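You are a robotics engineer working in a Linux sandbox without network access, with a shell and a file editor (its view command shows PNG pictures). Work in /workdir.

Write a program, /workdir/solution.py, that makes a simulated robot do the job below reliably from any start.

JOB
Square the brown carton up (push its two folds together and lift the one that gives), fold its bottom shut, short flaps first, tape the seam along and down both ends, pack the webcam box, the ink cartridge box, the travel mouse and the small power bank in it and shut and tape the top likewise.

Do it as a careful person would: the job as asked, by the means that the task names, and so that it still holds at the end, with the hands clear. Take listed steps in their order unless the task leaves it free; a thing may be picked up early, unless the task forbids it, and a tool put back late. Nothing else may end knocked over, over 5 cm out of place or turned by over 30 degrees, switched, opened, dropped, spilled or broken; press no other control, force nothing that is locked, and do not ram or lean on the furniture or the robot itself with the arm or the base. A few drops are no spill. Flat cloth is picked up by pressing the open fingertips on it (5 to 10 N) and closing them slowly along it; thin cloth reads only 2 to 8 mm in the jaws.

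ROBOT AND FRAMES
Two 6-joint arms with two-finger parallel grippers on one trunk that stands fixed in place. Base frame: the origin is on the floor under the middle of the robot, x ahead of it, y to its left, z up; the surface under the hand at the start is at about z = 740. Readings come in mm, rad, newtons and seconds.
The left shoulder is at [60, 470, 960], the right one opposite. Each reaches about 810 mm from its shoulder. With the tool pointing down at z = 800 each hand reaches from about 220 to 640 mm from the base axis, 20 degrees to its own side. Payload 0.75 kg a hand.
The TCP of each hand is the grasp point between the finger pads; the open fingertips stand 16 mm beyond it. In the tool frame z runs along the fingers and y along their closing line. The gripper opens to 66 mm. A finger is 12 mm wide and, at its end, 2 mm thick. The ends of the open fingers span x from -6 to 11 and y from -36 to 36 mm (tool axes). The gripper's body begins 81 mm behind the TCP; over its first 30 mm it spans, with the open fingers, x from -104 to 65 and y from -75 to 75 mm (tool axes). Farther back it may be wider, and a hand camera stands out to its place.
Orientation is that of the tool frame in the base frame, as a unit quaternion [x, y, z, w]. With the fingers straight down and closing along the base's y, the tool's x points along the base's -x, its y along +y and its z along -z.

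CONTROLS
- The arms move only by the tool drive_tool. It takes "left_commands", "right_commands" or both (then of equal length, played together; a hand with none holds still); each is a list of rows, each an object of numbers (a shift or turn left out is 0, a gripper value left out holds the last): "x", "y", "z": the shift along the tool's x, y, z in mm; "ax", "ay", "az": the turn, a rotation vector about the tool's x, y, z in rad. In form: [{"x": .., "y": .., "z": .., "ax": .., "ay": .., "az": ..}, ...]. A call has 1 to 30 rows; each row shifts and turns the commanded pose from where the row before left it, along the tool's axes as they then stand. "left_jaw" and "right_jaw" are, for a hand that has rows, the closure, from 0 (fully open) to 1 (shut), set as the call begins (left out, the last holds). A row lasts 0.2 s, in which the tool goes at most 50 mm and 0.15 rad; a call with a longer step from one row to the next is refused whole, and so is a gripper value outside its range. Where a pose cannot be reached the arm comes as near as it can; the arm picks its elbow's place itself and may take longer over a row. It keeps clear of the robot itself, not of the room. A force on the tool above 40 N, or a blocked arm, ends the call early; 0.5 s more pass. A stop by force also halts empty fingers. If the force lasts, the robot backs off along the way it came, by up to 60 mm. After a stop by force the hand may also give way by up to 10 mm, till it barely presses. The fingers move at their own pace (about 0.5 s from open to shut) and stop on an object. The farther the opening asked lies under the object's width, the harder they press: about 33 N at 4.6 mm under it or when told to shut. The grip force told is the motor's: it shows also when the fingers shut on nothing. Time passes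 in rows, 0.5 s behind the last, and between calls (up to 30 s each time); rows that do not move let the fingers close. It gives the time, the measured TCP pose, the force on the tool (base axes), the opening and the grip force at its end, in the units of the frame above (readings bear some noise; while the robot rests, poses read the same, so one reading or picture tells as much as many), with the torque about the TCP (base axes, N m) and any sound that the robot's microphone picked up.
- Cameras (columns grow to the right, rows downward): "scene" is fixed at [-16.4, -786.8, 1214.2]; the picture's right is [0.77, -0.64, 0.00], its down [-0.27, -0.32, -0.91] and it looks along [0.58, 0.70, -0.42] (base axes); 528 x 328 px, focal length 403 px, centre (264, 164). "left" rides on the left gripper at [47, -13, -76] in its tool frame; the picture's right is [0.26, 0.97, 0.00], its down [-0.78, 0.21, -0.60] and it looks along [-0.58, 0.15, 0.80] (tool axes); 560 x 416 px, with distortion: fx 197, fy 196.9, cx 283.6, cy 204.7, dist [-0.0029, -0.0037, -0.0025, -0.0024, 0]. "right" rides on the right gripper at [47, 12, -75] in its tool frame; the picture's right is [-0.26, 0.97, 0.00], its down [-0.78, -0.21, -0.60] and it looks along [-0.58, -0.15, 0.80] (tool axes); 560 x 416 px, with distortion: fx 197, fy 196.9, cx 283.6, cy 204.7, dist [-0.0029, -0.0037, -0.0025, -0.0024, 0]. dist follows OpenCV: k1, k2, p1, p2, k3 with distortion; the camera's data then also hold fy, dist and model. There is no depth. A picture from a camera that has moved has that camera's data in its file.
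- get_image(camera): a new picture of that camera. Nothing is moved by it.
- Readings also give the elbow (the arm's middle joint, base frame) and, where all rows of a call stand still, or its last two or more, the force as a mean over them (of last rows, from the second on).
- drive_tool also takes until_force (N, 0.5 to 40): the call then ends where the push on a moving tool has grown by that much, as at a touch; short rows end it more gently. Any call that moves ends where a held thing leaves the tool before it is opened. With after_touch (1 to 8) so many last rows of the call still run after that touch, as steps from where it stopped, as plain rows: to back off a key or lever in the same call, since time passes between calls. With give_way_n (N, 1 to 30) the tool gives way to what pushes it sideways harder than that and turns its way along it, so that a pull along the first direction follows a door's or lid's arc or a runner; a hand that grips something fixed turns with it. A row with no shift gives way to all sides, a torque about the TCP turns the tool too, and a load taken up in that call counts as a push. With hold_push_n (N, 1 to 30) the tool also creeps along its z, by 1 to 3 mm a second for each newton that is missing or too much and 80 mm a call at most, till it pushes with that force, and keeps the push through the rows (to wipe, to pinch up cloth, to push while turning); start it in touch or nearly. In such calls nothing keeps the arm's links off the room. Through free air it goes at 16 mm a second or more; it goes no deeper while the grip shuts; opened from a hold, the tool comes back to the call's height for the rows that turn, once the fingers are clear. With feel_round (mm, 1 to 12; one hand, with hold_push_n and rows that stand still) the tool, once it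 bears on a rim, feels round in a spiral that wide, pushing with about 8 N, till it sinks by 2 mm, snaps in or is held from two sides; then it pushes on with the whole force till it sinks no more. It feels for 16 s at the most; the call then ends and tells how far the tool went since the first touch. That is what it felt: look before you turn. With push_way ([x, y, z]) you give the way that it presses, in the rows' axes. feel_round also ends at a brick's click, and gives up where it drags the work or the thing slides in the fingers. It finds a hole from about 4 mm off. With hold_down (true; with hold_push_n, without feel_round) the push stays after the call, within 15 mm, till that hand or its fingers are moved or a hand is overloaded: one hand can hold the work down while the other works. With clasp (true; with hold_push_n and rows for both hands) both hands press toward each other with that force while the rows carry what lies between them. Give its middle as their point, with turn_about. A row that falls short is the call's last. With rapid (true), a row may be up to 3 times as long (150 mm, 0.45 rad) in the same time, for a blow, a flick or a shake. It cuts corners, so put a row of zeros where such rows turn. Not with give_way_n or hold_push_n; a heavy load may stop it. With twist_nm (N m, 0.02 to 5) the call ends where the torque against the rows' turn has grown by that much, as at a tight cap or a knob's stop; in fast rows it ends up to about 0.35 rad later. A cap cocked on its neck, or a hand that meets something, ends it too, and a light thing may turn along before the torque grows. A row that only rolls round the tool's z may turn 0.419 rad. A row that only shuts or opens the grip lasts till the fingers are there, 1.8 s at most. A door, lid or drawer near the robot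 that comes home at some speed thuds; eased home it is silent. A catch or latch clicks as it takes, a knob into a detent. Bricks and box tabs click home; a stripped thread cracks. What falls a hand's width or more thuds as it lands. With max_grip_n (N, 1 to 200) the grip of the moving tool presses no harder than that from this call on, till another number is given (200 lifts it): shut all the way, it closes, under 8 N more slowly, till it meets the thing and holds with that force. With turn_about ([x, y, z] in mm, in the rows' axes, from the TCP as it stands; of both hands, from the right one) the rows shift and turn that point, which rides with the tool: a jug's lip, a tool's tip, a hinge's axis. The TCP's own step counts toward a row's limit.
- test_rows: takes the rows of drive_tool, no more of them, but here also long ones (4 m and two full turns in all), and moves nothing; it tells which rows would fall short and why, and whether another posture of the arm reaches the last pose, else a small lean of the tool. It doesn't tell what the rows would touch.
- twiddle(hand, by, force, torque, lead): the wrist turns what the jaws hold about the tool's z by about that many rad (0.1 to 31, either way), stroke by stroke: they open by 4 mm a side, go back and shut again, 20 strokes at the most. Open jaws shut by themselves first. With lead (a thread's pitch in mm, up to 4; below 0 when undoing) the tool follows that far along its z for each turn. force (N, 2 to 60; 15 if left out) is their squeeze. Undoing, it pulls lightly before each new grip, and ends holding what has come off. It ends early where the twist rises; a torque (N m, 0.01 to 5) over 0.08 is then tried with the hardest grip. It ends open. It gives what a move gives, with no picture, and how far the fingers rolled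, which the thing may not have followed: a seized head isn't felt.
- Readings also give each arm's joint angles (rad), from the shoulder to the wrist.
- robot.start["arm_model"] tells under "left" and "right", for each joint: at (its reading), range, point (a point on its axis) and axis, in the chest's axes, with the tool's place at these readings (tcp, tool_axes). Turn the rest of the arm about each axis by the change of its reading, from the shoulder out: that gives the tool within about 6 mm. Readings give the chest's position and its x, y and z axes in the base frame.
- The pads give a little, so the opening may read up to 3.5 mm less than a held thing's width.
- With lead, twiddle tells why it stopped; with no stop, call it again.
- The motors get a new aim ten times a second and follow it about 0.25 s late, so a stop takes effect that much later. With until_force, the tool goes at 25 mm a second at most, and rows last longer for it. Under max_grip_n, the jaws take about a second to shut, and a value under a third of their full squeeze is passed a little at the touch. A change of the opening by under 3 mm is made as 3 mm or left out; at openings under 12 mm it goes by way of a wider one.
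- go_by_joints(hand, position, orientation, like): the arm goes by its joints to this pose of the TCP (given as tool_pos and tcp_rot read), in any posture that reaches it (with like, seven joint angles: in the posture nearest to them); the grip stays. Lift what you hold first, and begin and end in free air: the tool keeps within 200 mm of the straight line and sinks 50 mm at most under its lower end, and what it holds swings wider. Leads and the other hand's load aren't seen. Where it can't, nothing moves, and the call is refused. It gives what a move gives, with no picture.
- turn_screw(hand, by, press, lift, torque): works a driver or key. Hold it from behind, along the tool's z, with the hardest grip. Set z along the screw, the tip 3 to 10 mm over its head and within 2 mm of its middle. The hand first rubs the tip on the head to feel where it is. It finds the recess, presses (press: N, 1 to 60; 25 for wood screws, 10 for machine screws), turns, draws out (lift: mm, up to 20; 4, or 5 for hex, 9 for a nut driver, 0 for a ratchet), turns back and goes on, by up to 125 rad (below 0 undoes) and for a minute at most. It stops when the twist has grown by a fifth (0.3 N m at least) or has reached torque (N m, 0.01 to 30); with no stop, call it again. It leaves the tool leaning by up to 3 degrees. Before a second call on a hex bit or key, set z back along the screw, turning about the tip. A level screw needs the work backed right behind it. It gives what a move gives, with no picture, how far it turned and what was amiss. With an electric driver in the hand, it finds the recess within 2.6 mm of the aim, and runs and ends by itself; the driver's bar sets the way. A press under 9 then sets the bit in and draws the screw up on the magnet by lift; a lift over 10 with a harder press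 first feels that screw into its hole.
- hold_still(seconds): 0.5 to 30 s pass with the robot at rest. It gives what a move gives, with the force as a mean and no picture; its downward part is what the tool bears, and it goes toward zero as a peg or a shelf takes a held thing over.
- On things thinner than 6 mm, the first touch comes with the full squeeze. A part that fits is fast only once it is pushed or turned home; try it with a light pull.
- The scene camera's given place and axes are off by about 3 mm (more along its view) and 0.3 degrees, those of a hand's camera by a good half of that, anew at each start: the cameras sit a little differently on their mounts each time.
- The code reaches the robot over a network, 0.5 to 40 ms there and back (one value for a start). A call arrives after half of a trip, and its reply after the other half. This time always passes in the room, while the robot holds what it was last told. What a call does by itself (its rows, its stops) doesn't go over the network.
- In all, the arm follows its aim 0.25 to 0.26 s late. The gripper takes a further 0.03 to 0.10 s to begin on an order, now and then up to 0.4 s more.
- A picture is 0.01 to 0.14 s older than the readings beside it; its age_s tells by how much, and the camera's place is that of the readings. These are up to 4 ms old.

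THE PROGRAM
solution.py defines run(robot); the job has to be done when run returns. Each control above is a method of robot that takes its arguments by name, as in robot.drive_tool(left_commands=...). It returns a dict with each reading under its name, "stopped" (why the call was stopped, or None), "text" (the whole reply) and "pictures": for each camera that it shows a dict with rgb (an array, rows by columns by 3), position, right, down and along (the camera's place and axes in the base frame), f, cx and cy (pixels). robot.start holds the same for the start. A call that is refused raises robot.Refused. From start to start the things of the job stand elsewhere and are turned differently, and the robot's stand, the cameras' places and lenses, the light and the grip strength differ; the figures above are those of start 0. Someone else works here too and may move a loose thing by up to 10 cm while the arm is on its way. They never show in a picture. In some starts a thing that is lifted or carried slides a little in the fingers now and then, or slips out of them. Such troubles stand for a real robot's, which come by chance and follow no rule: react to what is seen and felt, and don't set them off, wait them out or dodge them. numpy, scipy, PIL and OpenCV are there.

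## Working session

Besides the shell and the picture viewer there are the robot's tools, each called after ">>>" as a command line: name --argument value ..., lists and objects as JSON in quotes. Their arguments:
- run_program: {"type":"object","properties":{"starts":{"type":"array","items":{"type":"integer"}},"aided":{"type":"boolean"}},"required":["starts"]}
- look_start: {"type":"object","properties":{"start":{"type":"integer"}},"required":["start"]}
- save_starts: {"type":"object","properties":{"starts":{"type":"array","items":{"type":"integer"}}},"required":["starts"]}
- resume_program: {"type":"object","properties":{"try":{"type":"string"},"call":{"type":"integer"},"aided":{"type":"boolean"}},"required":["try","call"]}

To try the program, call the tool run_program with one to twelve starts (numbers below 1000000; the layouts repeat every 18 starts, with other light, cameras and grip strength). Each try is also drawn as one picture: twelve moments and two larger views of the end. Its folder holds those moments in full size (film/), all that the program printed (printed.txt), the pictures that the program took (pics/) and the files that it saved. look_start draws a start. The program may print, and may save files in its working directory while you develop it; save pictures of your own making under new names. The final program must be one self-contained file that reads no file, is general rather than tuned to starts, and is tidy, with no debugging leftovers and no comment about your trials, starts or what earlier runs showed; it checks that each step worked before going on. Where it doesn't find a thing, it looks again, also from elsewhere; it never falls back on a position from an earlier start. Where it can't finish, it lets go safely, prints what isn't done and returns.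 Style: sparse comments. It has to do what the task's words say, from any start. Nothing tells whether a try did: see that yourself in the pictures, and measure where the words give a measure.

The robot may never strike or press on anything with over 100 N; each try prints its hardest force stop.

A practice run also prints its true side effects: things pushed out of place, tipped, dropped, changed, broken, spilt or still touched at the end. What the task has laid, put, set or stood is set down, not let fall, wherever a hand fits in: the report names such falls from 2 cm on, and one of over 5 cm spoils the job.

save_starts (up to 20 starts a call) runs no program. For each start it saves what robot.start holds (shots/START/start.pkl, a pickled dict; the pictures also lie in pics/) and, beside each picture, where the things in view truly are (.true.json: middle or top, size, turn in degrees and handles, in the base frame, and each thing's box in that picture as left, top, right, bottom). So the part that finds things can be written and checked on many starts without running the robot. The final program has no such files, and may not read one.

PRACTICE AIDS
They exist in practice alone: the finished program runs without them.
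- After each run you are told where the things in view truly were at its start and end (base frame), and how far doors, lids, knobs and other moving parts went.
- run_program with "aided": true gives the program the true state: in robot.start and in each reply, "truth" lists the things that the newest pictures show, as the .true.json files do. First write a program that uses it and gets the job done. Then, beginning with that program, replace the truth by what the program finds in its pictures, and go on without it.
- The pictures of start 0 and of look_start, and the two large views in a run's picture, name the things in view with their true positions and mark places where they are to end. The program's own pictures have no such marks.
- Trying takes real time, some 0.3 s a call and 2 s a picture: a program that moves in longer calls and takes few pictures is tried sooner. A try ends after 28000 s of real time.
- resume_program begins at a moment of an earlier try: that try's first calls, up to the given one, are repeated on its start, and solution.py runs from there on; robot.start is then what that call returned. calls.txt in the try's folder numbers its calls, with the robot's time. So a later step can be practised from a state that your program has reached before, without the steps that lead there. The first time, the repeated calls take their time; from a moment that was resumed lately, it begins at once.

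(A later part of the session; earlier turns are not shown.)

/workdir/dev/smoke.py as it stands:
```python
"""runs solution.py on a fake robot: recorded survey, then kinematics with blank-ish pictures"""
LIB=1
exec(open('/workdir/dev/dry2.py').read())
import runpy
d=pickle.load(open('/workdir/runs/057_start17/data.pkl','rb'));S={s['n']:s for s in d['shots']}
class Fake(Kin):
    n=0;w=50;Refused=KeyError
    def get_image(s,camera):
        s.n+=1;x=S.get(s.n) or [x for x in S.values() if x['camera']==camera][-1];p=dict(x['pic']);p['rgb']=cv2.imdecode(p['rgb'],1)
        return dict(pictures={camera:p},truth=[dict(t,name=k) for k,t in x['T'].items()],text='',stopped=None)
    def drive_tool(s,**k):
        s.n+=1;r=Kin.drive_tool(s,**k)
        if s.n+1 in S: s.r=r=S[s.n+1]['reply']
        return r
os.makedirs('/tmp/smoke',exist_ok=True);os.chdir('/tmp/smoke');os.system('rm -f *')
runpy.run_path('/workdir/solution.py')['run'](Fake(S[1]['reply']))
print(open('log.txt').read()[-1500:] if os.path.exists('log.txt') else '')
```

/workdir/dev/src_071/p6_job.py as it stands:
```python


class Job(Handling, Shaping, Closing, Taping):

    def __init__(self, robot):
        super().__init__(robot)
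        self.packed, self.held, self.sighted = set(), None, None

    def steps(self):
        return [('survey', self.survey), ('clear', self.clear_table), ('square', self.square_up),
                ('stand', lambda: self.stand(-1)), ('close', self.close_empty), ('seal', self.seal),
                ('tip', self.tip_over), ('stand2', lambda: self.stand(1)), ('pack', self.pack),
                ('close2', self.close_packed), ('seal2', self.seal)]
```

```bash
cd /workdir; cat src/p6_job.py src/dev.py src/mk.py src/build.py dev/l.sh
```

```text
class Job(Handling, Shaping, Closing, Taping):
    """Each step looks first and acts only if its work is not done; it returns True once it sees that it is."""

    TRIES = 7

    def steps(self):
        return [('finding the things', self.survey),
                ('clearing room for the carton', self.clear_table),
                ('squaring the carton up', self.square_up),
                ('standing it bottom up', lambda: self.stand_up(False)),
                ('shutting and taping its bottom', self.shut),
                ('laying it on its side', self.lay_down),
                ('standing it on its bottom', lambda: self.stand_up(True)),
                ('packing it', self.pack),
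                ('shutting and taping its top', self.shut),
                ('putting the tape gun back', self.tidy_gun)]

    def shut(self):
        self.see_upper_end()
        if min(self.carton.upper[2:]) > 78 and self.is_taped():
            return True
        self.close()
        self.seal()

    def withdraw(self, hand):
        pose = self.body.pose(hand)
        back, height = -30 * pose[1][:, 2], 1020 - pose[0][2]
        if hand == 'right' and self.held:
            x, y, z = self.roller()
            back = 30 * np.sign(x) * self.carton.pose[1][:, 0] * (z < 5 and abs(y) < 110)
            height = 90 - z
        if height > 10:
            inward = 0.3 * height * toward(self.body.arms[hand].radial(pose[0]) + 180)
            self.body.go(step=20, rest=1, **{hand: [moved(pose, back), moved(pose, back + 0.7 * height * EZ),
                                                    moved(pose, back + height * EZ + inward)]})

    def back_off(self):
        """Gets the hands clear, and lays down what they hold."""
        body = self.body
        if self.held and body.opening('right') < 10:
            self.held, body.load['right'] = None, np.zeros((0, 3))
        if not self.carried and 1.5 < body.opening('left') < 10:
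            body.grip('left', 40)
        if not self.held and body.opening('right') > 1.5:
            body.grip('right', 66)
        for hand in HANDS[::-1] if self.held else HANDS:
            with suppress(Setback):
                self.withdraw(hand)
        if self.carried:
            self.put_down()
        if self.held:
            self.return_gun()

    def recover(self, trouble):
        print('Setback:', trouble)
        for _ in range(3):
            with suppress(Setback, self.body.robot.Refused):
                return self.back_off()

    def complete(self, step):
        for _ in range(self.TRIES):
            try:
                if step():
                    return True
            except (Setback, self.body.robot.Refused) as trouble:
                self.recover(trouble)
        return False

    def run(self):
        steps = self.steps()
        while steps and self.complete(steps[0][1]):
            del steps[0]
        self.recover('the job is given up') if steps else None
        print('Not done: ' + ', '.join(name for name, _ in steps) if steps else 'The job is done.')


import pickle, time, zlib, base64, traceback, io
class Pk(pickle.Pickler):
    def persistent_id(s,o): return (type(o).__name__,o.__dict__) if type(o).__name__ in('Arm','Carton','Item') else None
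class Unpk(pickle.Unpickler):
    def persistent_load(s,p): o=object.__new__(globals()[p[0]]);o.__dict__.update(p[1]);return o
def dumps(o): f=io.BytesIO();Pk(f).dump(o);return f.getvalue()
def loads(b): return Unpk(io.BytesIO(b)).load()
np.set_printoptions(precision=1, suppress=True, linewidth=220)
def log(*a):
    with open('log.txt','a') as f: print(*a,file=f)
class Spy:
    def __init__(s,r,n=0): s.r=r;s.start=r.start;s.n=s.n0=n;s.T={};s.shots=[];s.last={k:v for k,v in r.start.items() if k not in('pictures','truth')};s.note(r.start)
    def note(s,r):
        for t in r.get('truth') or []: s.T[t['name'].replace('brown carton ','')]=dict(t,n=s.n)
    def fresh(s): return {k:v for k,v in s.T.items() if v['n']>s.n0}
    def __getattr__(s,k):
        if k=='Refused': return s.r.Refused
        def call(**kw):
            s.n+=1;r=getattr(s.r,k)(**kw)
            if k=='get_image':
                s.note(r);p=dict(r['pictures'][kw['camera']]);del p['rgb']
                s.shots.append(dict(n=s.n,n0=s.n0,camera=kw['camera'],pic=p,reply=s.last,T=s.fresh(),tag=TAG[0]))
            else:
                s.n0=s.n;s.last={k:v for k,v in r.items() if k not in('pictures','truth')}
                ex=[l for l in r['text'].split('\n') if 'stopped in' in l or 'out of reach' in l or 'heard' in l or 'left the' in l]
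                if [e for e in ex if e.replace(',rip','')!='heard: rip'] or r['stopped']: log('   !!',s.n,r['clock'],(r['stopped'] or '')[:90],[e[:100] for e in ex if 'stopped in' not in e])
            return r
        return call
TAG=['']
def true_carton(T,guess):
    sh=T.get('right wall',T.get('left wall',{'now':guess.shear}))['now'];s=75*cos(sh);h=75*sin(sh)
    M={'front':(-s,h+1.5,50.5),'back':(s,-h-1.5,50.5),'left':(-111.5,0,47),'right':(111.5,0,47)};P=[];Q=[];A=[]
    for n,m in M.items():
        for e,k in(('top',1),('bottom',-1)):
            t=T.get('%s %s flap'%(n,e))
            if t: P.append(vec(*m)*(1,1,k));Q.append(t['pivot']);A.append(t['now'])
    if len(P)<3: return None
    P=np.array(P);Q=np.array(Q);R=Rotation.align_vectors(Q-Q.mean(0),P-P.mean(0))[0].as_matrix();C=Q.mean(0)-R@P.mean(0)
    S=max((np.diag(vec(*d)) for d in((1,1,1),(-1,-1,1),(1,-1,-1),(-1,1,-1))),key=lambda S:np.trace(guess.pose[1].T@R@S))
    up,lo=list(guess.upper),list(guess.lower)
    for p,a in zip(P@S,A):
        i=(0 if p[0]<0 else 1) if abs(p[0])>100 else (2 if p[1]>0 else 3)
        (up if p[2]>0 else lo)[i]=a
    return Carton((C,R@S),sh if S[2,2]>0 else 180-sh,tuple(up),tuple(lo))
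def show(c): return 'none' if c is None else '%s yaw %.1f tilt %.0f sh %.0f up %s lo %s'%(c.pose[0],c.yaw,min(np.degrees(np.arccos(np.clip(np.abs(c.pose[1][2]),0,1)))),c.shear,np.round(c.upper).astype(int).tolist(),np.round(c.lower).astype(int).tolist())
def true_roller(T,hand):
    g=T.get('blue tape gun')
    if not g: return None
    h=vec(*g['handles'][0]);d=unit(vec(*g['centre'])-h);v0=-hand[1][:,1]
    p=unit(v0-d*(v0@d));k=np.arctan2(17.5,95.25);u=d*np.cos(k)-p*np.sin(k);v=p*np.cos(k)+d*np.sin(k)
    return h,np.c_[u,v,np.cross(u,v)]
_fit=fit;QUAL=[0]
def fit(*a,**k):
    r=_fit(*a,**k);QUAL[0]=r[1];return r
class Dev(Job):
    OVERRIDE=False;depth=0
    def say(s,*a): r=s.body.robot;log('  %d %.0fs'%(r.n,r.last['clock']),*a)
    def mark(s,what,**k):
        r=s.body.robot;s.marks.append(dict(n=r.n,n0=r.n0,what=what,tag=TAG[0],carton=s.carton,**k))
    def checked(s,what,f,views,*a,**k):
        if s.depth: return f(views,*a,**k)
        s.depth=1;err=None;t=time.process_time();s.mark(what,args=a,kw=k)
        try: out=f(views,*a,**k)
        except Setback as e: err=e
        finally: s.depth=0
        c=s.carton;tr=true_carton(s.body.robot.fresh(),c)
        s.say(what,'q %.2f cpu %.1f'%(QUAL[0],time.process_time()-t),err or '',show(c))
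        if tr:
            d=c.pose[0]-tr.pose[0];dy=wrap(c.yaw-tr.yaw);fl=max([abs(c.upper[i]-tr.upper[i]) for i in a[0]]) if what=='flaps' else 0
            bad=err or norm(d[:2])>10 or abs(dy)>4 or fl>10 or (what=='shear' and abs(c.shear-tr.shear)>6)
            log('        BAD err',d,'%.1f'%dy,'true',show(tr)) if bad else log('            err',d[:2],'%.1f'%dy,*(('sh %.0f'%tr.shear,np.round(tr.upper)) if what!='locate' else ()))
            if bad and s.OVERRIDE and norm(turn_between(tr.pose[1],rot(EZ,tr.yaw-c.yaw)@c.pose[1]))<12:
                s.carton=replace(tr,pose=(tr.pose[0],rot(EZ,tr.yaw-c.yaw)@c.pose[1]),upper=tr.upper if what=='flaps' else c.upper,lower=c.lower)
                return {'locate':s.carton,'shear':tr.shear}.get(what) or min(tr.upper[i] for i in a[0])
        if err: raise err
        return out
    def locate(s,*a,**k): return s.checked('locate',super().locate,*a,**k)
    def see_shear(s,*a,**k): return s.checked('shear',super().see_shear,*a,**k)
    def see_flaps(s,*a,**k): return s.checked('flaps',super().see_flaps,*a,**k)
    def peek(s,what):
        s.body.robot.get_image(camera='scene');s.say(what,'true',show(true_carton(s.body.robot.fresh(),s.carton)),'F',s.body.reply['left_force'],s.body.reply['right_force'])
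    def see_item(s,name,views,reach):
        s.mark('item',item=s.items[name],reach=reach);t=time.process_time();it=super().see_item(name,views,reach);tr=s.body.robot.fresh().get(name)
        s.say('item',name[:6],reach,'cpu %.1f'%(time.process_time()-t),it and (it.pose[0][:2].round().tolist(),round(heading(it.pose[1][:,0]))),
              tr and it and ('err',(it.pose[0]-tr['centre'])[:2].round().tolist(),round(wrap(heading(it.pose[1][:,0])-tr['yaw']-90*(tr['size'][0]<tr['size'][1]),180)),tr['tilt']) or tr and tr['centre'])
        return it
    def still_there(s,item,views):
        s.mark('still',item=item);ok=super().still_there(item,views);tr=s.body.robot.fresh().get(item.name)
        s.say('still',ok,'q %.2f'%QUAL[0],tr and (item.pose[0]-tr['centre'])[:2]);return ok
    def is_packed(s,name):
        ok=super().is_packed(name);s.mark('packed',item=s.items[name]);T=s.body.robot.fresh();t=T.get(name);c=true_carton(T,s.carton) or s.carton
        s.say('packed',name[:6],ok,t and ((placed(vec(*t['centre']),inverse(c.pose))+50.5*EZ).round().tolist(),t['tilt']));return True
    def tape_cover(s,views):
        s.mark('tape');r=super().tape_cover(views);s.say('tape',r);return r
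    def see_gun(s):
        super().see_gun();t=s.body.robot.fresh().get('blue tape gun');s.say('gun at',s.gun[0][:2],round(heading(s.gun[1][:,0])),'true',t and t['handles'][0])
    def gunerr(s):
        h=s.body.pose('right');g=true_roller(s.body.robot.fresh(),h)
        if g:
            c=true_carton(s.body.robot.fresh(),s.carton) or s.carton;X,Y,_=c.pose[1].T;u=g[1][:,0];t=joined(inverse(h),g)
            log('        err true',placed(placed(ROLLER,g),inverse(c.pose)).round()-50*EZ,'box',(s.carton.pose[0]-c.pose[0])[:2].round(),round(s.carton.yaw-c.yaw,1))
            return t
    def see_gun_in_hand(s,views,pivots=False):
        s.mark('gun',held=s.held,pivots=pivots);h=super().see_gun_in_hand(views,pivots);g=joined(s.body.pose('right'),h);X,Y,_=s.carton.pose[1].T;u=g[1][:,0]
        s.say('gun q %.2f'%QUAL[0],'seen',s.roller(h),'model',s.roller(),'piv %.0f/%.0f'%(s.pivot_of(s.held),s.pivot_of(h)),'lean %.0f side %.0f'%(np.degrees(np.arctan2(u@X,-u[2])),np.degrees(np.arcsin(u@Y))),'op %.0f'%s.body.opening('right'));s.gunerr()
        return h
    def roll(s,*a,**k):
        r=super().roll(*a,**k);s.say('roll',[np.round(x).tolist() for x in a[-1]],r,s.roller(),'op %.0f'%s.body.opening('right'),'F',vec(*s.body.reply['right_force']).round())
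        return r
    def lag(s,hand,flap,along,angle,out,pose):
        r=super().lag(hand,flap,along,angle,out,pose);b=s.body
        if PEEK and norm(pose[0]-b.pose(hand)[0])<1e-6:
            if b.robot.n==b.robot.n0: b.robot.get_image(camera='scene')
            c=true_carton(b.robot.fresh(),s.carton)
            if c:
                d=placed(vec(*TIP),pose)-c.on_flap(flap,0,0,along)
                log('   b',b.robot.n,hand[0],flap,'%.0f>%.0f lag %.0f r %.0f F %.0f'%(angle,c.upper[flap],r,d@c.flap_way(flap,c.upper[flap]),s.force[hand]),'box',((c.pose[0]-s.carton.pose[0])@s.carton.pose[1])[:2].round(),'%.0f sh %.0f'%(c.yaw-s.carton.yaw,c.shear))
        return r
    force={}
    def pushing(s,hand,*a):
        if a[-1]!=1: s.force[hand]=a[-1]
        return super().pushing(hand,*a)
    def checkpoint(j,n,nxt):
        r=j.body.robot;TAG[0]=n;log('==',n,'call',r.n,'clock',r.last['clock'],'real %.0f'%(time.time()-j.t0))
        if n in j.saved: return
        j.saved.add(n)
        open('ck_%s.txt'%n,'wb').write(base64.b64encode(zlib.compress(dumps(dict(n=r.n,next=nxt,job={k:v for k,v in j.__dict__.items() if k not in('body','left','right','marks','plan','OVERRIDE','saved','t0','last','leans','fails')},body={k:v for k,v in j.body.__dict__.items() if k not in('robot','reply')})))))
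        j.dump()
        if n==j.last: raise StopIteration
    def dump(j):
        b=j.body;r=b.robot
        open('data.pkl','wb').write(dumps(dict(shots=r.shots,T=r.T,start=r.last,marks=j.marks,gains=b.gains,cal=[(a.offsets,a.mount) for a in b.arms.values()]+[b.scene_mount])))
    def seal(j):
        n='seal2' if j.carton.lower[0] else 'seal';j.checkpoint(n,n);super().seal()
    def recover(j,trouble):
        tb=traceback.extract_tb(trouble.__traceback__) if isinstance(trouble,Exception) else []
        j.say('SETBACK',str(trouble)[:80],'@',' '.join('%s:%d'%(f.name,f.lineno) for f in tb if f.name not in('complete','play','go','checked','roll'))[-110:])
        j.body.look(*CAMERAS);j.carton and log('    true',show(true_carton(j.body.robot.fresh(),j.carton)))
        j.fails+=1
        if j.fails>MAXFAIL: raise StopIteration
        super().recover(trouble)
PEEK=True;MAXFAIL=1
NAMES='survey clear square stand close tip stand2 pack close2 tidy'.split()
def devrun(robot,resume=None,first=None,last=None,override=False):
    st=loads(zlib.decompress(base64.b64decode(resume))) if resume and robot.start['clock']>1 else None
    r=Spy(robot,st['n'] if st else 0);j=Dev(r);j.OVERRIDE=override;j.marks=[];b=j.body;j.saved=set();j.t0=time.time();j.last=last;j.fails=0
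    if st:
        j.__dict__.update(st['job']);b.__dict__.update(st['body']);j.left,j.right=b.arms.values();first=first or st['next']
        if first in('tip','stand2','pack','close2','seal2'): j.gun_home=j.gun_home or j.gun
    else: first='survey'
    try:
        if first.startswith('seal'):
            j.carton=replace(j.carton,shear=90);first=first.replace('seal','close')
            try: j.seal()
            except Setback as e: j.recover(e)
            j.saved.add(first)
        for n,(_,f) in list(zip(NAMES,j.steps()))[NAMES.index(first):]:
            j.checkpoint(n,n)
            if not j.complete(f): log('GAVE UP',n);break
        else: log('DONE',show(true_carton(r.T,j.carton)))
    except StopIteration: pass
    except Exception:
        log('FAILED',TAG[0],traceback.format_exc()[-700:])
    log('end call',r.n,'clock',r.last['clock'],'real %.0f'%(time.time()-j.t0));j.dump()
"""python src/mk.py [RUN:STEP ...] [first=STEP] [last=STEP] [ov] [x=extra.py]"""
import sys,glob,subprocess
a=[x.split(':') for x in sys.argv[1:] if ':' in x];k=dict(x.split('=') for x in sys.argv[1:] if '=' in x);ck={}
for run,step in a:
    d=glob.glob('/workdir/runs/%s'%run)[0];l=[l.split() for l in open(d+'/log.txt') if l.startswith('== '+step+' ')][-1]
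    ck[float(l[5])]=open(d+'/ck_%s.txt'%step).read();print(run,step,'call',l[3])
open('/workdir/src/e.py','w').write('def run(robot):\n    ck=%r\n    devrun(robot,ck and ck[min(ck,key=lambda t:abs(t-robot.start["clock"]))],%r,%r,%r)\n'%(ck,k.get('first'),k.get('last'),'ov' in sys.argv))
subprocess.run([sys.executable,'/workdir/src/build.py','dev.py']+([k['x']] if 'x' in k else [])+['e.py'],check=True)
import sys,glob,ast
src=''.join(open(f).read() for f in sorted(glob.glob('/workdir/src/p[0-9]*.py')))
for f in sys.argv[1:]: src+='\n\n'+open(f if f[0]=='/' else '/workdir/src/'+f).read()
ast.parse(src);open('/workdir/solution.py','w').write(src)
#!/bin/bash
# l.sh RUN [from-step]
for f in /workdir/runs/$1*/log.txt; do echo "#### $f"; awk -v s="$2" 's==""||f||$0~"^== "s" "{f=1;print}' $f | grep -v '^  File\|^    [~^]\|^    [a-z]\|^ *[~^]*$' | sed 's/ cpu [0-9.]*//; s/ tilt 0//; s/ lo \[0, 0, 0, 0\]//; s/  */ /g; s/, /,/g' | awk '/^ err/{printf " %s",$0;next}{printf "\n%s",$0}' | cut -c1-210; echo; done
```

```bash
cd /workdir; export OMP_NUM_THREADS=1 OPENBLAS_NUM_THREADS=1; python src/mk.py 072_start32:close 072_start18:close 072_start26:close 072_start35:close last=seal; python dev/smoke.py 2>&1 | tail -3
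```

```text
072_start32 close call 176
072_start18 close call 162
072_start26 close call 162
072_start35 close call 155
    true [ 445.1 -229.5  746.2] yaw -78.0 tilt 1 sh 2 up [0, 0, 0, 0] lo [0, 0, 0, 0]
end call 143 clock 30.1 real 50
```

>>> resume_program --try "072_start32" --call 176 --aided true

```text
start 32: the program ran to its end; ended at 461 s after 195 calls; force stops 1, the hardest at 40 N; side effects: spares carton right bottom is still touched; spares carton front bottom is still touched; picture: runs/073_start32/film.png
truly, at the start (base frame, mm): brown carton middle [303.0, -128.0, 742.0], turned -91.0 degrees; webcam box middle [599.0, 16.0, 765.0], turned 41.0 degrees; brown carton inside top [259.0, -127.0, 818.0], turned -91.0 degrees; ink cartridge box middle [499.0, 141.0, 764.0], turned 29.0 degrees; travel mouse middle [437.0, 48.0, 756.0], turned -103.0 degrees; small power bank middle [274.0, 110.0, 751.0], turned -91.0 degrees; brown carton front top flap middle [392.0, -130.0, 742.0], turned to 0.0 degrees (shut 90.0, open 0.0); brown carton back top flap middle [389.0, -279.0, 751.0], turned to 0.0 degrees (shut 90.0, open 0.0); brown carton left top flap middle [389.0, -94.0, 748.0], turned to 0.0 degrees (shut 90.0, open 0.0); brown carton back wall middle [300.0, -278.0, 751.0], turned to 178.0 degrees (shut 90.0, open 0.0); brown carton left wall middle [304.0, -93.0, 748.0], turned to 2.0 degrees (shut 90.0, open 0.0); brown carton front bottom flap middle [215.0, -126.0, 742.0], turned to 0.0 degrees (shut 90.0, open 0.0); brown carton back bottom flap middle [211.0, -276.0, 751.0], turned to 0.0 degrees (shut 90.0, open 0.0); brown carton left bottom flap middle [219.0, -91.0, 748.0], turned to 0.0 degrees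 (shut 90.0, open 0.0); leaflet middle [768.0, -265.0, 873.0], turned -92.0 degrees; blue tape gun middle [432.0, -560.0, 769.0], turned 34.0 degrees
truly, at the end (base frame, mm): brown carton middle [297.0, -223.0, 865.0], turned -19.0 degrees; webcam box middle [569.0, 158.0, 765.0], turned -65.0 degrees; brown carton inside top [322.0, -152.0, 912.0], turned -19.0 degrees; ink cartridge box middle [428.0, 275.0, 764.0], turned -2.0 degrees; travel mouse middle [312.0, 336.0, 756.0], turned -24.0 degrees; small power bank middle [533.0, 303.0, 751.0], turned 90.0 degrees; brown carton right bottom flap middle [397.0, -177.0, 902.0], turned to 109.1 degrees (shut 90.0, open 0.0); brown carton back bottom flap middle [352.0, -88.0, 958.0], turned to 8.6 degrees (shut 90.0, open 0.0); brown carton back wall middle [354.0, -81.0, 869.0], turned to 92.6 degrees (shut 90.0, open 0.0); brown carton front bottom flap middle [308.0, -193.0, 935.0], turned to 61.3 degrees (shut 90.0, open 0.0); brown carton left bottom flap middle [255.0, -130.0, 913.0], turned to 92.0 degrees (shut 90.0, open 0.0); brown carton back top flap middle [355.0, -79.0, 781.0], turned to 0.6 degrees (shut 90.0, open 0.0); brown carton left wall middle [220.0, -115.0, 867.0], turned to 87.4 degrees (shut 90.0, open 0.0); brown carton front top flap middle [300.0, -215.0, 777.0], turned to 9.2 degrees (shut 90.0, open 0.0); brown carton left top flap middle [220.0, -112.0, 783.0], turned to -1.2 degrees (shut 90.0, open 0.0); leaflet middle [768.0, -265.0, 873.0], turned -92.0 degrees
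truly, parts that move: brown carton front top flap turns from 90 (shut) to 0 (open) degrees: 0 at the start, 0 to 9.2 on the way, 9.2 at the end; brown carton back top flap turns from 90 (shut) to 0 (open) degrees: 0 at the start, -11.3 to 5 on the way, 0.6 at the end; brown carton left top flap turns from 90 (shut) to 0 (open) degrees: 0 at the start, -1.3 to 0 on the way, -1.2 at the end; brown carton back wall turns from 90 (shut) to 0 (open) degrees: 178 at the start, 45 to 178 on the way, 92.6 at the end; brown carton left wall turns from 90 (shut) to 0 (open) degrees: 2 at the start, 2 to 135 on the way, 87.4 at the end; brown carton front bottom flap turns from 90 (shut) to 0 (open) degrees: 0 at the start, -17.6 to 77.8 on the way, 61.3 at the end; brown carton back bottom flap turns from 90 (shut) to 0 (open) degrees: 0 at the start, -17.5 to 22.7 on the way, 8.6 at the end; brown carton left bottom flap turns from 90 (shut) to 0 (open) degrees: 0 at the start, -5.4 to 152.9 on the way, 92 at the end
Setback: stopped in row 3 (left hand): the force on the tool passed its limit at 40 N (the readings are from after the stop); the commanded pose is now the measured one
```

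```bash
cd /workdir; dev/l.sh 073
```

```text
#### /workdir/runs/073_start32/log.txt

== close call 176 clock 282.7 real 0
 180 284s shear q 0.51 [385.2 -54.7 866.5] yaw -20.3 sh 96 up [0,0,0,0]  err [ 2. -0.8] -0.1 sh 98 [ 0. -0. -0. 0.]
 180 284s flaps q 0.50 [385.6 -55.2 866.5] yaw -20.7 sh 96 up [-1,1,1,1]  err [ 2.4 -1.2] -0.5 sh 98 [ 0. -0. -0. 0.]
 191 303s locate q 0.28 [358.1 -57.9 866.5] yaw -34.6 sh 96 up [-1,1,1,1]
 BAD err [-12.7 16.2 0. ] -1.7 true [370.8 -74.1 866.5] yaw -33.0 sh 116 up [0,0,0,0] lo [0,0,0,1]
 b 197 l 0 2>0 lag 1 r 54 F 1 box [20. -5.] 1 sh 116
 b 197 r 1 4>-1 lag -7 r 48 F 1 box [20. -5.] 1 sh 116
 b 199 l 0 11>0 lag -1 r 49 F 3 box [21. 2.] -3 sh 112
 b 199 r 1 13>-2 lag -8 r 40 F 1 box [21. 2.] -3 sh 112
 b 201 l 0 21>1 lag -2 r 44 F 3 box [22. 2.] -3 sh 111
 b 201 r 1 23>-2 lag -7 r 34 F 0 box [22. 2.] -3 sh 111
 b 203 l 0 32>2 lag -3 r 36 F 3 box [28. -1.] -2 sh 109
 b 203 r 1 34>-1 lag -8 r 27 F -0 box [28. -1.] -2 sh 109
 b 205 l 0 45>2 lag -3 r 29 F 2 box [33. -2.] -1 sh 108
 b 205 r 1 47>-1 lag -13 r 17 F 1 box [33. -2.] -1 sh 108
 b 207 l 0 59>2 lag -4 r 20 F 2 box [40. -5.] -1 sh 108
 b 207 r 1 61>-1 lag -15 r 9 F 1 box [40. -5.] -1 sh 108
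 b 209 l 0 74>2 lag -5 r 10 F 2 box [45. -6.] 0 sh 108
 b 209 r 1 76>-1 lag -14 r -2 F 1 box [45. -6.] 0 sh 108
 b 211 l 0 89>2 lag -6 r -3 F 2 box [48. -7.] 1 sh 108
 b 211 r 1 91>-1 lag -10 r -10 F 1 box [48. -7.] 1 sh 108
 b 213 l 0 109>2 lag -5 r -17 F 2 box [50. -8.] 1 sh 107
 b 213 r 1 111>-1 lag -9 r -25 F 1 box [50. -8.] 1 sh 107
 b 215 l 0 129>4 lag 8 r -19 F 2 box [51. -9.] 1 sh 107
 b 215 r 1 131>-1 lag -8 r -41 F 1 box [51. -9.] 1 sh 107
 b 217 l 0 129>4 lag 8 r -19 F 4 box [51. -9.] 1 sh 107
 b 217 r 1 131>-1 lag -8 r -41 F 1 box [51. -9.] 1 sh 107
 b 219 l 0 129>4 lag 8 r -19 F 7 box [51. -9.] 1 sh 107
 b 219 r 1 131>-1 lag -9 r -41 F 1 box [51. -9.] 1 sh 107
 b 221 l 0 149>1 lag 15 r -17 F 9 box [ 51. -14.] 1 sh 107
 b 221 r 1 151>-2 lag -2 r -50 F 1 box [ 51. -14.] 1 sh 107
 b 223 l 0 149>-1 lag 11 r -16 F 15 box [ 51. -20.] 1 sh 107
 b 223 r 1 151>-2 lag -3 r -50 F 1 box [ 51. -20.] 1 sh 107
 b 225 l 0 149>-1 lag 11 r -15 F 15 box [ 51. -20.] 1 sh 107
 b 225 r 1 151>-2 lag -3 r -50 F 1 box [ 51. -20.] 1 sh 107
 b 227 l 0 160>-5 lag 9 r -12 F 15 box [ 51. -24.] 1 sh 107
 b 227 r 1 160>-3 lag 0 r -55 F 1 box [ 51. -24.] 1 sh 107
 b 229 l 0 160>-5 lag 9 r -12 F 15 box [ 51. -24.] 1 sh 107
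 b 229 r 1 160>-3 lag -0 r -56 F 1 box [ 51. -24.] 1 sh 107
 b 231 l 0 160>-5 lag 9 r -12 F 15 box [ 51. -24.] 1 sh 107
 b 231 r 1 160>-3 lag -0 r -56 F 1 box [ 51. -24.] 1 sh 107
 237 339s shear q 0.34 [385.6 -84.3 866.5] yaw -33.4 sh 93 up [90,90,1,1]
 BAD err [-10.5 9. 0.1] -0.2 true [396.1 -93.3 866.4] yaw -33.2 sh 107 up [1,-1,-1,0] lo [-1,0,0,1]
 237 339s flaps q 0.37 [385.5 -84. 866.5] yaw -33.0 sh 93 up [25,-10,4,2]
 BAD err [-10.6 9.2 0.1] 0.2 true [396.1 -93.3 866.4] yaw -33.2 sh 107 up [1,-1,-1,0] lo [-1,0,0,1]
 b 242 l 0 28>9 lag 3 r 47 F 1 box [13. -3.] 1 sh 105
 b 242 r 1 -7>8 lag 7 r 47 F 1 box [13. -3.] 1 sh 105
 b 244 l 0 28>10 lag 1 r 45 F 3 box [13. -3.] 1 sh 104
 b 244 r 1 -7>10 lag 5 r 47 F 2 box [13. -3.] 1 sh 104
 b 246 l 0 37>18 lag 1 r 39 F 5 box [10. -6.] 2 sh 101
 b 246 r 1 2>14 lag 5 r 46 F 4 box [10. -6.] 2 sh 101
 b 248 l 0 47>30 lag 0 r 37 F 6 box [10. -6.] 2 sh 101
 b 248 r 1 12>25 lag 4 r 47 F 6 box [10. -6.] 2 sh 101
 b 250 l 0 58>41 lag 2 r 38 F 7 box [10. -7.] 2 sh 101
 b 250 r 1 23>36 lag 3 r 46 F 8 box [10. -7.] 2 sh 101
 b 252 l 0 71>53 lag 5 r 38 F 9 box [10. -7.] 2 sh 100
 b 252 r 1 36>47 lag 1 r 44 F 10 box [10. -7.] 2 sh 100
 b 254 l 0 85>60 lag 12 r 39 F 12 box [ 9. -8.] 2 sh 100
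 b 254 r 1 50>55 lag 4 r 43 F 11 box [ 9. -8.] 2 sh 100
 b 256 l 0 85>61 lag 11 r 38 F 15 box [10. -9.] 2 sh 100
 b 256 r 1 50>56 lag 3 r 43 F 12 box [10. -9.] 2 sh 100
 b 258 l 0 85>61 lag 11 r 38 F 15 box [10. -9.] 2 sh 100
 b 258 r 1 50>56 lag 3 r 43 F 13 box [10. -9.] 2 sh 100
 b 260 l 0 100>64 lag 21 r 39 F 15 box [ 9. -10.] 2 sh 100
 b 260 r 1 65>61 lag 7 r 43 F 13 box [ 9. -10.] 2 sh 100
 b 262 l 0 100>64 lag 21 r 39 F 15 box [ 9. -9.] 2 sh 100
 b 262 r 1 65>62 lag 6 r 43 F 15 box [ 9. -9.] 2 sh 100
 b 264 l 0 100>65 lag 21 r 39 F 15 box [ 9. -9.] 2 sh 100
 b 264 r 1 65>62 lag 6 r 43 F 15 box [ 9. -9.] 2 sh 100
 b 266 l 0 115>66 lag 30 r 39 F 15 box [10. -9.] 2 sh 99
 b 266 r 1 80>66 lag 12 r 43 F 15 box [10. -9.] 2 sh 99
 b 268 l 0 115>66 lag 30 r 39 F 15 box [ 9. -9.] 2 sh 99
 b 268 r 1 80>66 lag 11 r 43 F 15 box [ 9. -9.] 2 sh 99
 b 270 l 0 115>67 lag 30 r 39 F 15 box [ 9. -9.] 2 sh 99
 b 270 r 1 80>66 lag 11 r 43 F 15 box [ 9. -9.] 2 sh 99
 !! 271 364.6 stopped in row 3 (left hand): the force on the tool passed its limit at 40 N (the readings []
 271 365s SETBACK stopped in row 3 (left hand): the force on the tool passed its limit at 40 N (th @ shut:1757 close:1478 close_empty:1436 fold_short_flaps:1396 bend:1375
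 280 372s shear q 0.32 [376.8 -92.8 866.5] yaw -32.7 sh 90 up [25,-10,4,2]  err [ 0.3 -1. ] -1.5 sh 93 [37. 38. -6. -6.]
 280 372s flaps q 0.50 [376.5 -93.5 866.5] yaw -31.8 sh 90 up [39,39,-6,-3]  err [ 0. -1.7] -0.6 sh 93 [37. 38. -6. -6.]
 291 392s locate q 0.37 [373.9 -68.3 866.5] yaw -29.0 sh 90 up [39,39,-6,-3]
 BAD err [-10.9 5.4 0.1] 0.1 true [384.8 -73.7 866.4] yaw -29.0 sh 103 up [36,37,-7,-7] lo [-1,0,1,0]
 b 296 l 0 42>36 lag -3 r 48 F 1 box [7. 2.] -0 sh 100
 b 296 r 1 42>50 lag -1 r 63 F 1 box [7. 2.] -0 sh 100
 b 298 l 0 51>45 lag -2 r 48 F 1 box [6. 1.] -0 sh 99
 b 298 r 1 51>56 lag -0 r 61 F 2 box [6. 1.] -0 sh 99
 b 300 l 0 61>52 lag 1 r 47 F 0 box [7. 2.] -0 sh 99
 b 300 r 1 61>61 lag 3 r 61 F 3 box [7. 2.] -0 sh 99
 b 302 l 0 72>61 lag 3 r 47 F 2 box [10. 4.] -0 sh 96
 b 302 r 1 72>70 lag 4 r 59 F 5 box [10. 4.] -0 sh 96
 b 304 l 0 85>77 lag 2 r 43 F 5 box [12. 7.] -0 sh 94
 b 304 r 1 85>80 lag 4 r 59 F 8 box [12. 7.] -0 sh 94
 b 306 l 0 99>111 lag -7 r 40 F 6 box [12. 5.] -0 sh 92
 b 306 r 1 99>104 lag -10 r 59 F 10 box [12. 5.] -0 sh 92
 b 308 l 0 114>126 lag -3 r 40 F 3 box [12. 5.] -0 sh 92
 b 308 r 1 114>112 lag -6 r 57 F 5 box [12. 5.] -0 sh 92
 b 310 l 0 129>142 lag -0 r 41 F 2 box [12. 5.] 0 sh 93
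 b 310 r 1 129>120 lag -2 r 56 F 3 box [12. 5.] 0 sh 93
 b 312 l 0 149>147 lag 11 r 42 F 2 box [9. 6.] 1 sh 94
 b 312 r 1 149>135 lag 2 r 57 F 2 box [9. 6.] 1 sh 94
 b 314 l 0 149>149 lag 8 r 44 F 5 box [7. 5.] 1 sh 94
 b 314 r 1 149>142 lag -1 r 58 F 3 box [7. 5.] 1 sh 94
 b 316 l 0 149>151 lag 4 r 47 F 8 box [4. 5.] 0 sh 94
 b 316 r 1 149>148 lag -1 r 60 F 3 box [4. 5.] 0 sh 94
 b 318 l 0 160>153 lag 7 r 47 F 9 box [-1. 6.] 2 sh 94
 b 318 r 1 160>148 lag 12 r 59 F 2 box [-1. 6.] 2 sh 94
 b 320 l 0 160>153 lag 7 r 47 F 11 box [-1. 6.] 2 sh 94
 b 320 r 1 160>149 lag 12 r 59 F 4 box [-1. 6.] 2 sh 94
 b 322 l 0 160>153 lag 7 r 47 F 13 box [-1. 6.] 2 sh 94
 b 322 r 1 160>149 lag 11 r 59 F 6 box [-1. 6.] 2 sh 94
 328 423s shear q 0.51 [379. -67.5 866.5] yaw -30.5 sh 93 up [90,90,-6,-3]  err [ 2.6 -3.1] -0.2 sh 93 [100. 101. -6. -6.]
 328 423s flaps q 0.54 [378.9 -67.8 866.5] yaw -30.4 sh 93 up [100,102,-8,-3]  err [ 2.5 -3.3] -0.1 sh 93 [100. 101. -6. -6.]
 b 334 l 2 -5>-2 lag 1 r 54 F 2 box [-4. -1.] 1 sh 93
 b 334 r 3 0>-1 lag 2 r 59 F 2 box [-4. -1.] 1 sh 93
 b 336 l 2 4>5 lag 2 r 49 F 4 box [-4. -1.] 0 sh 93
 b 336 r 3 9>6 lag 2 r 52 F 5 box [-4. -1.] 0 sh 93
 b 338 l 2 14>14 lag 3 r 46 F 7 box [-4. -0.] 0 sh 93
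 b 338 r 3 19>15 lag 2 r 45 F 9 box [-4. -0.] 0 sh 93
 b 340 l 2 25>20 lag 5 r 36 F 10 box [-4. -1.] 0 sh 93
 b 340 r 3 30>29 lag -1 r 38 F 13 box [-4. -1.] 0 sh 93
 b 342 l 2 25>22 lag 4 r 31 F 11 box [-4. -1.] 1 sh 93
 b 342 r 3 30>30 lag -1 r 38 F 13 box [-4. -1.] 1 sh 93
 b 344 l 2 38>23 lag -1 r 19 F 15 box [ -4. -11.] 0 sh 93
 b 344 r 3 43>58 lag -5 r 39 F 15 box [ -4. -11.] 0 sh 93
 b 346 l 2 52>9 lag -43 r 8 F 16 box [ -8. -77.] 13 sh 93
 b 346 r 3 57>55 lag -8 r 99 F 13 box [ -8. -77.] 13 sh 93
 b 348 l 2 67>9 lag -21 r 4 F 8 box [ -8. -76.] 12 sh 92
 b 348 r 3 72>60 lag -8 r 106 F 8 box [ -8. -76.] 12 sh 92
 b 350 l 2 78>9 lag -17 r -4 F 8 box [ -8. -76.] 12 sh 92
 b 350 r 3 78>63 lag -8 r 108 F 8 box [ -8. -76.] 12 sh 92
 b 356 r 3 50>39 lag -5 r 94 F 2 box [ -7. -81.] 12 sh 93
 b 358 r 3 59>39 lag -5 r 90 F 0 box [ -7. -81.] 12 sh 93
 b 360 r 3 69>39 lag -2 r 90 F 1 box [ -7. -81.] 12 sh 93
 b 362 r 3 78>39 lag -6 r 81 F 3 box [ -7. -81.] 12 sh 93
 368 458s flaps q 0.51 [ 329.3 -150.9 866.5] yaw -19.2 sh 90 up [100,102,4,56]  err [3.3 1.1] 0.0 sh 93 [ 92. 109. 9. 61.]
 368 458s SETBACK the long flaps have not folded @ shut:1757 close:1478 close_empty:1446 straddle:1426
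end call 371 clock 458.0 real 320
```

```bash
cd /workdir; for d in runs/072* runs/059* runs/061* runs/058*; do echo $d; awk '/^== stand /{f=1} /^== close /{c=1} f{print; if(c&&++n>2) exit}' $d/log.txt | grep -v '^==' | sed 's/ cpu [0-9.]*//; s/ tilt 0//; s/ lo \[0, 0, 0, 0\]//; s/  */ /g; s/, /,/g' | cut -c1-120; done 2>/dev/null | head -90
```

```text
runs/072_start18
 149 248s locate q 0.51 [403.2 -76.1 818.4] yaw -88.9 sh 85 up [0,0,0,0]
 err [1.7 7.4] 0.6
 162 268s locate q 0.10 [387.8 -52.9 866.5] yaw -21.7 sh 96 up [0,0,0,0]
 err [0.8 5.5] 0.9
 166 271s shear q 0.52 [387.4 -53.4 866.5] yaw -22.2 sh 96 up [0,0,0,0]
 err [0.4 5. ] 0.4 sh 98 [ 0. -0. -1. 0.]
runs/072_start21
runs/072_start23
 192 293s locate q 0.56 [386.1 -76.9 818.7] yaw -91.9 sh 88 up [0,0,0,0]
 err [-3.1 -0. ] 0.3
 206 316s locate q 0.11 [383.3 -54.3 866.5] yaw -24.8 sh 96 up [0,0,0,0]
 err [-4.4 0.6] -0.7
 210 318s shear q 0.52 [385.2 -56. 866.5] yaw -23.8 sh 99 up [0,0,0,0]
 err [-2.5 -1.1] 0.2 sh 98 [ 0. -0. -1. 0.]
runs/072_start26
 147 237s locate q 0.45 [388.8 -80.4 817.8] yaw -89.8 sh 81 up [0,0,0,0]
 err [-3.7 7.6] -0.6
 162 260s locate q 0.12 [414.3 -66.5 866.5] yaw -23.4 sh 96 up [0,0,0,0]
 err [-5.6 -0.6] -0.4
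 166 263s shear q 0.47 [414.6 -66.9 866.5] yaw -23.4 sh 96 up [0,0,0,0]
 err [-5.3 -0.9] -0.4 sh 99 [ 0. -0. -1. 0.]
runs/072_start32
 163 262s locate q 0.59 [384.2 -71.1 818.7] yaw -87.0 sh 88 up [0,0,0,0]
 err [ 2.2 -2.7] -0.4
 176 283s locate q 0.11 [384.9 -54.4 866.5] yaw -20.6 sh 96 up [0,0,0,0]
 err [ 1.7 -0.5] -0.4
 180 285s shear q 0.51 [385.5 -55. 866.5] yaw -20.3 sh 96 up [0,0,0,0]
 err [ 2.3 -1.1] -0.1 sh 98 [ 0. -0. -0. 0.]
runs/072_start35
 141 229s locate q 0.51 [391.5 -95.1 817.8] yaw -89.0 sh 81 up [0,0,0,0]
 err [-0.2 7.7] -0.7
 155 251s locate q 0.13 [399.8 -59.3 866.5] yaw -22.0 sh 96 up [0,0,0,0]
 err [-0.1 1.1] -0.3
 159 254s shear q 0.50 [400.4 -60.1 866.5] yaw -22.1 sh 96 up [0,0,0,0]
 err [0.4 0.3] -0.4 sh 97 [ 0. -0. -1. 0.]
runs/059_start0
runs/059_start17
 288 352s locate q 0.45 [381.7 -55.9 866.5] yaw -29.2 sh 90 up [0,0,0,0]
 err [-8.7 3.3 0.1] 0.3 true [390.4 -59.3 866.4] yaw -29.5 sh 99 up [0,0,-1,0] lo [0,0,0,1]
 292 355s flaps q 0.46 [380.4 -55.8 866.5] yaw -28.9 sh 90 up [2,-12,0,0]
 BAD err [-10.1 3.5 0. ] 0.6 true [390.5 -59.2 866.5] yaw -29.5 sh 99 up [0,0,-1,0] lo [0,0,0,1]
runs/059_start8
runs/061_start0
 145 248s shear q 0.46 [393.5 -66.3 866.5] yaw -31.9 sh 96 up [0,0,0,0]
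 err [1.2 3.8 0.1] -0.3 true [392.3 -70.1 866.4] yaw -31.6 sh 98 up [0,0,-1,0] lo [0,0,0,1]
runs/061_start3
runs/061_start8
runs/058_start0
runs/058_start17
runs/058_start4
runs/058_start8
```

View /workdir/runs/073_start32/film.png

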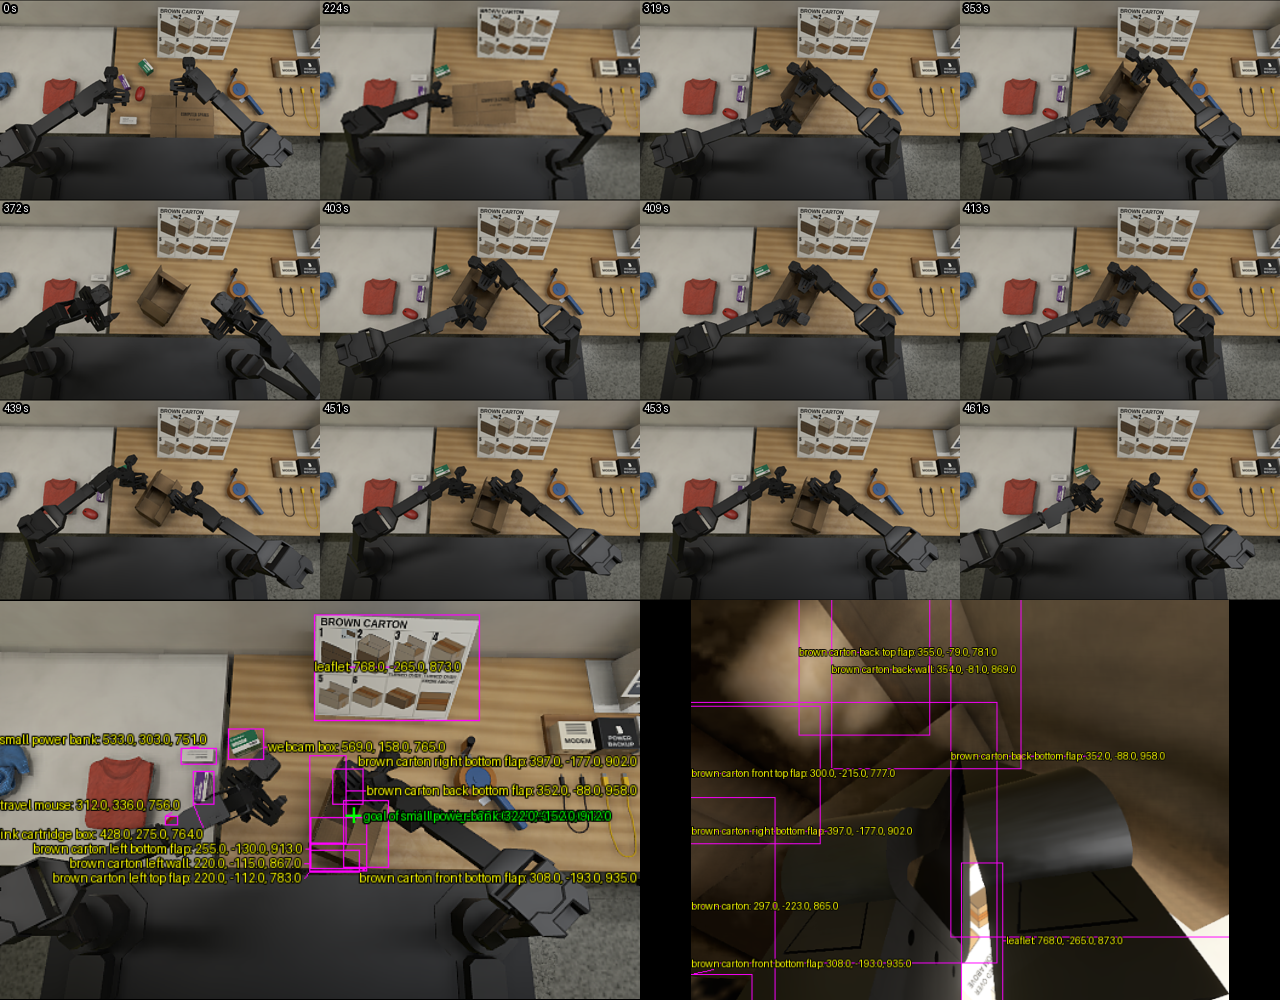

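```bash
cd /workdir; awk '/^class Closing/,/^class Taping/' dev/src_071/p5_steps.py; dev/l.sh 071 close2 | head -30
```

```text
class Closing(Workplace):
    """Folds the flaps at the upper end."""

    def short_flap_finger(self, index, angle, out=47, off=0):
        carton, side = self.carton, (-1, 1)[index]
        tilt = rot(carton.pose[1][:, 1], side * np.interp(angle, (80, 165), ((24, 10)[index], 2)))
        pitch = np.interp(angle - out / 8, (-15, 60), ((12, 36)[index], 12))
        return on(carton.on_flap(index, angle, out, 14 * side, off), tilt @ tool(carton.yaw + 90 * side, pitch))

    def fold_short_flaps(self, far_limit):
        """Bends them in well past flat, as far as there is room, since they spring back."""
        body = self.body

        def fingers(angles, out=47, off=0):
            return {'left': [self.short_flap_finger(0, angle, out, off) for angle in angles],
                    'right': [self.short_flap_finger(1, min(angle, far_limit), out, off) for angle in angles]}

        rest = [self.carton.upper[0], self.carton.upper[1]]
        self.travel(left=self.short_flap_finger(0, rest[0] / 2, 115, 35), left_jaw=1,
                    right=self.short_flap_finger(1, rest[1] / 2, 115, 35), right_jaw=1)
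        body.go(left=self.short_flap_finger(0, rest[0], 52, 22), right=self.short_flap_finger(1, rest[1], 52, 22), rest=1)
        body.settle(*HANDS)
        for angles in ((10, 30, 55), (80, 105), (125, 145), (168,)):
            if angles[-1] > min(rest):
                body.go(**fingers([angle for angle in angles if angle > min(rest)]), step=12, rest=1)
        body.wait(4)
        leaving = fingers((130, 80))
        for hand in HANDS if far_limit > 150 else ['left']:
            leaving[hand].append(self.short_flap_finger(HANDS.index(hand), 15, 115))
        body.go(**{hand: way for hand, way in leaving.items() if len(way) > 2}, step=20)
        self.carton = replace(self.carton, upper=(90, 90) + self.carton.upper[2:])

    def long_flap_finger(self, hand, x, inward, height):
        side, azimuth = (1, -65) if hand == 'left' else (-1, 85)
        return on(self.carton.rim(x, side * (76 - inward), height), tool(self.carton.yaw + azimuth, 36, -90 * side))

    def fold_long_flaps(self, **places):
        """Pushes level at first, so that the flap turns rather than the carton, and then down."""
        self.body.go(rest=1, **{hand: [self.long_flap_finger(hand, x, -38, 112), self.long_flap_finger(hand, x, -22, 53)]
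                                for hand, x in places.items()})
        self.body.settle(*places)
        for inward, height in ((20, 53), (45, 51), (61, 40), (59, 15), (51, -17)):
            self.body.go(step=12, rest=1, **{hand: self.long_flap_finger(hand, x, inward, height)
                                             for hand, x in places.items()})

    def straddle(self, x):
        """While the right hand keeps its flap down, the left one comes to hold both."""
        body = self.body

        def fingers(angle, off):
            return on(self.carton.on_flap(2, angle, 42, -50, off), tool(self.carton.yaw - 10, 35), (9, 33, 16))

        body.go(left=[self.long_flap_finger('left', x, 35, 50), self.long_flap_finger('left', x, 10, 95)])
        body.go(left=fingers(30, 75), left_jaw=0, rest=1)
        self.carton = replace(self.carton, shear=90, upper=(90, 90, 45, 88))
        views = body.look(*CAMERAS)
        self.see_flaps(views, [2, 3], range(0, 95, 7))
        if self.carton.upper[3] < 70 or self.carton.upper[2] < 20:
            raise Setback('the long flaps have not folded')
        body.settle('left')
        body.go(left=[fingers(35, 25), fingers(65, 0), fingers(90, -22)], step=15, rest=1)
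        body.go(right=self.long_flap_finger('right', 50, 40, 80))
        self.carton = replace(self.carton, upper=(90, 90, 88, 88))
        if self.see_flaps(self.watch('right'), [2, 3], range(20, 95, 7)) < 75:
            raise Setback('the long flaps are not held down')

    def close_empty(self):
        for _ in range(3):
            views = self.watch(*HANDS)
            self.see_shear(views, range(75, 106, 6))
            if self.see_flaps(views, [0, 1]) > 80:
                break
            self.fold_short_flaps(168)
        else:
            raise Setback('the short flaps do not stay down')
        self.travel(left_jaw=1, right_jaw=1, **{hand: self.long_flap_finger(hand, 0, -38, 112) for hand in HANDS})
        self.fold_long_flaps(left=0, right=0)
        self.fold_long_flaps(right=55)
        self.straddle(0)

    def close_packed(self):
        """The far short flap has no room to be bent in, so it is held down till a long flap lies on it."""
        self.see_flaps(self.watch(*HANDS), [0, 1, 2, 3])
        self.fold_short_flaps(110)
        self.body.go(left=self.long_flap_finger('left', -20, -38, 125))
        self.fold_long_flaps(left=-20)
        self.body.lift(105, 'right')
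        self.body.go(right=self.long_flap_finger('right', 55, -38, 125), rest=1)
        self.carton = replace(self.carton, upper=(87, 87, 88, 0))
        if self.see_flaps(self.body.look(*CAMERAS), [2], range(0, 95, 7)) < 65:
            raise Setback('a long flap is caught on the short ones')
        self.fold_long_flaps(right=55)
        self.straddle(-20)


class Taping(Workplace):
#### /workdir/runs/071_start17/log.txt

== close2 call 562 clock 736.5 real 401
 566 740s flaps q 0.56 [382.1 -20.5 792.4] yaw -31.0 sh 90 up [-1,-3,1,-1] lo [90,90,90,90]  err [-1.2 -2. ] -0.4 sh 90 [-0. -0. 1. -2.]
 !! 584 774.5 stopped in row 4 (left hand): the force on the tool passed its limit at 40 N (the readings are from after the stop); the commanded pose is now the measured one ['stopped in row 4 (left hand): the 
FAILED close2 ^^^^^^^^^^^^^^^^^^^^^^^^^^^^^^^^^^^^^^^^^^^^^^^^^^^^^^^^^^^^^^^^^^^^^^^
 for hand,x in places.items()})
<run_path>.Setback: stopped in row 4 (left hand): the force on the tool passed its limit at 40 N (the readings are from after the stop); the commanded pose is now the measured one
 true [387.1 -30.3 792.4] yaw -21.0 sh 90 up [90,97,44,-2] lo [90,90,90,90]
end call 587 clock 774.5 real 452
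```

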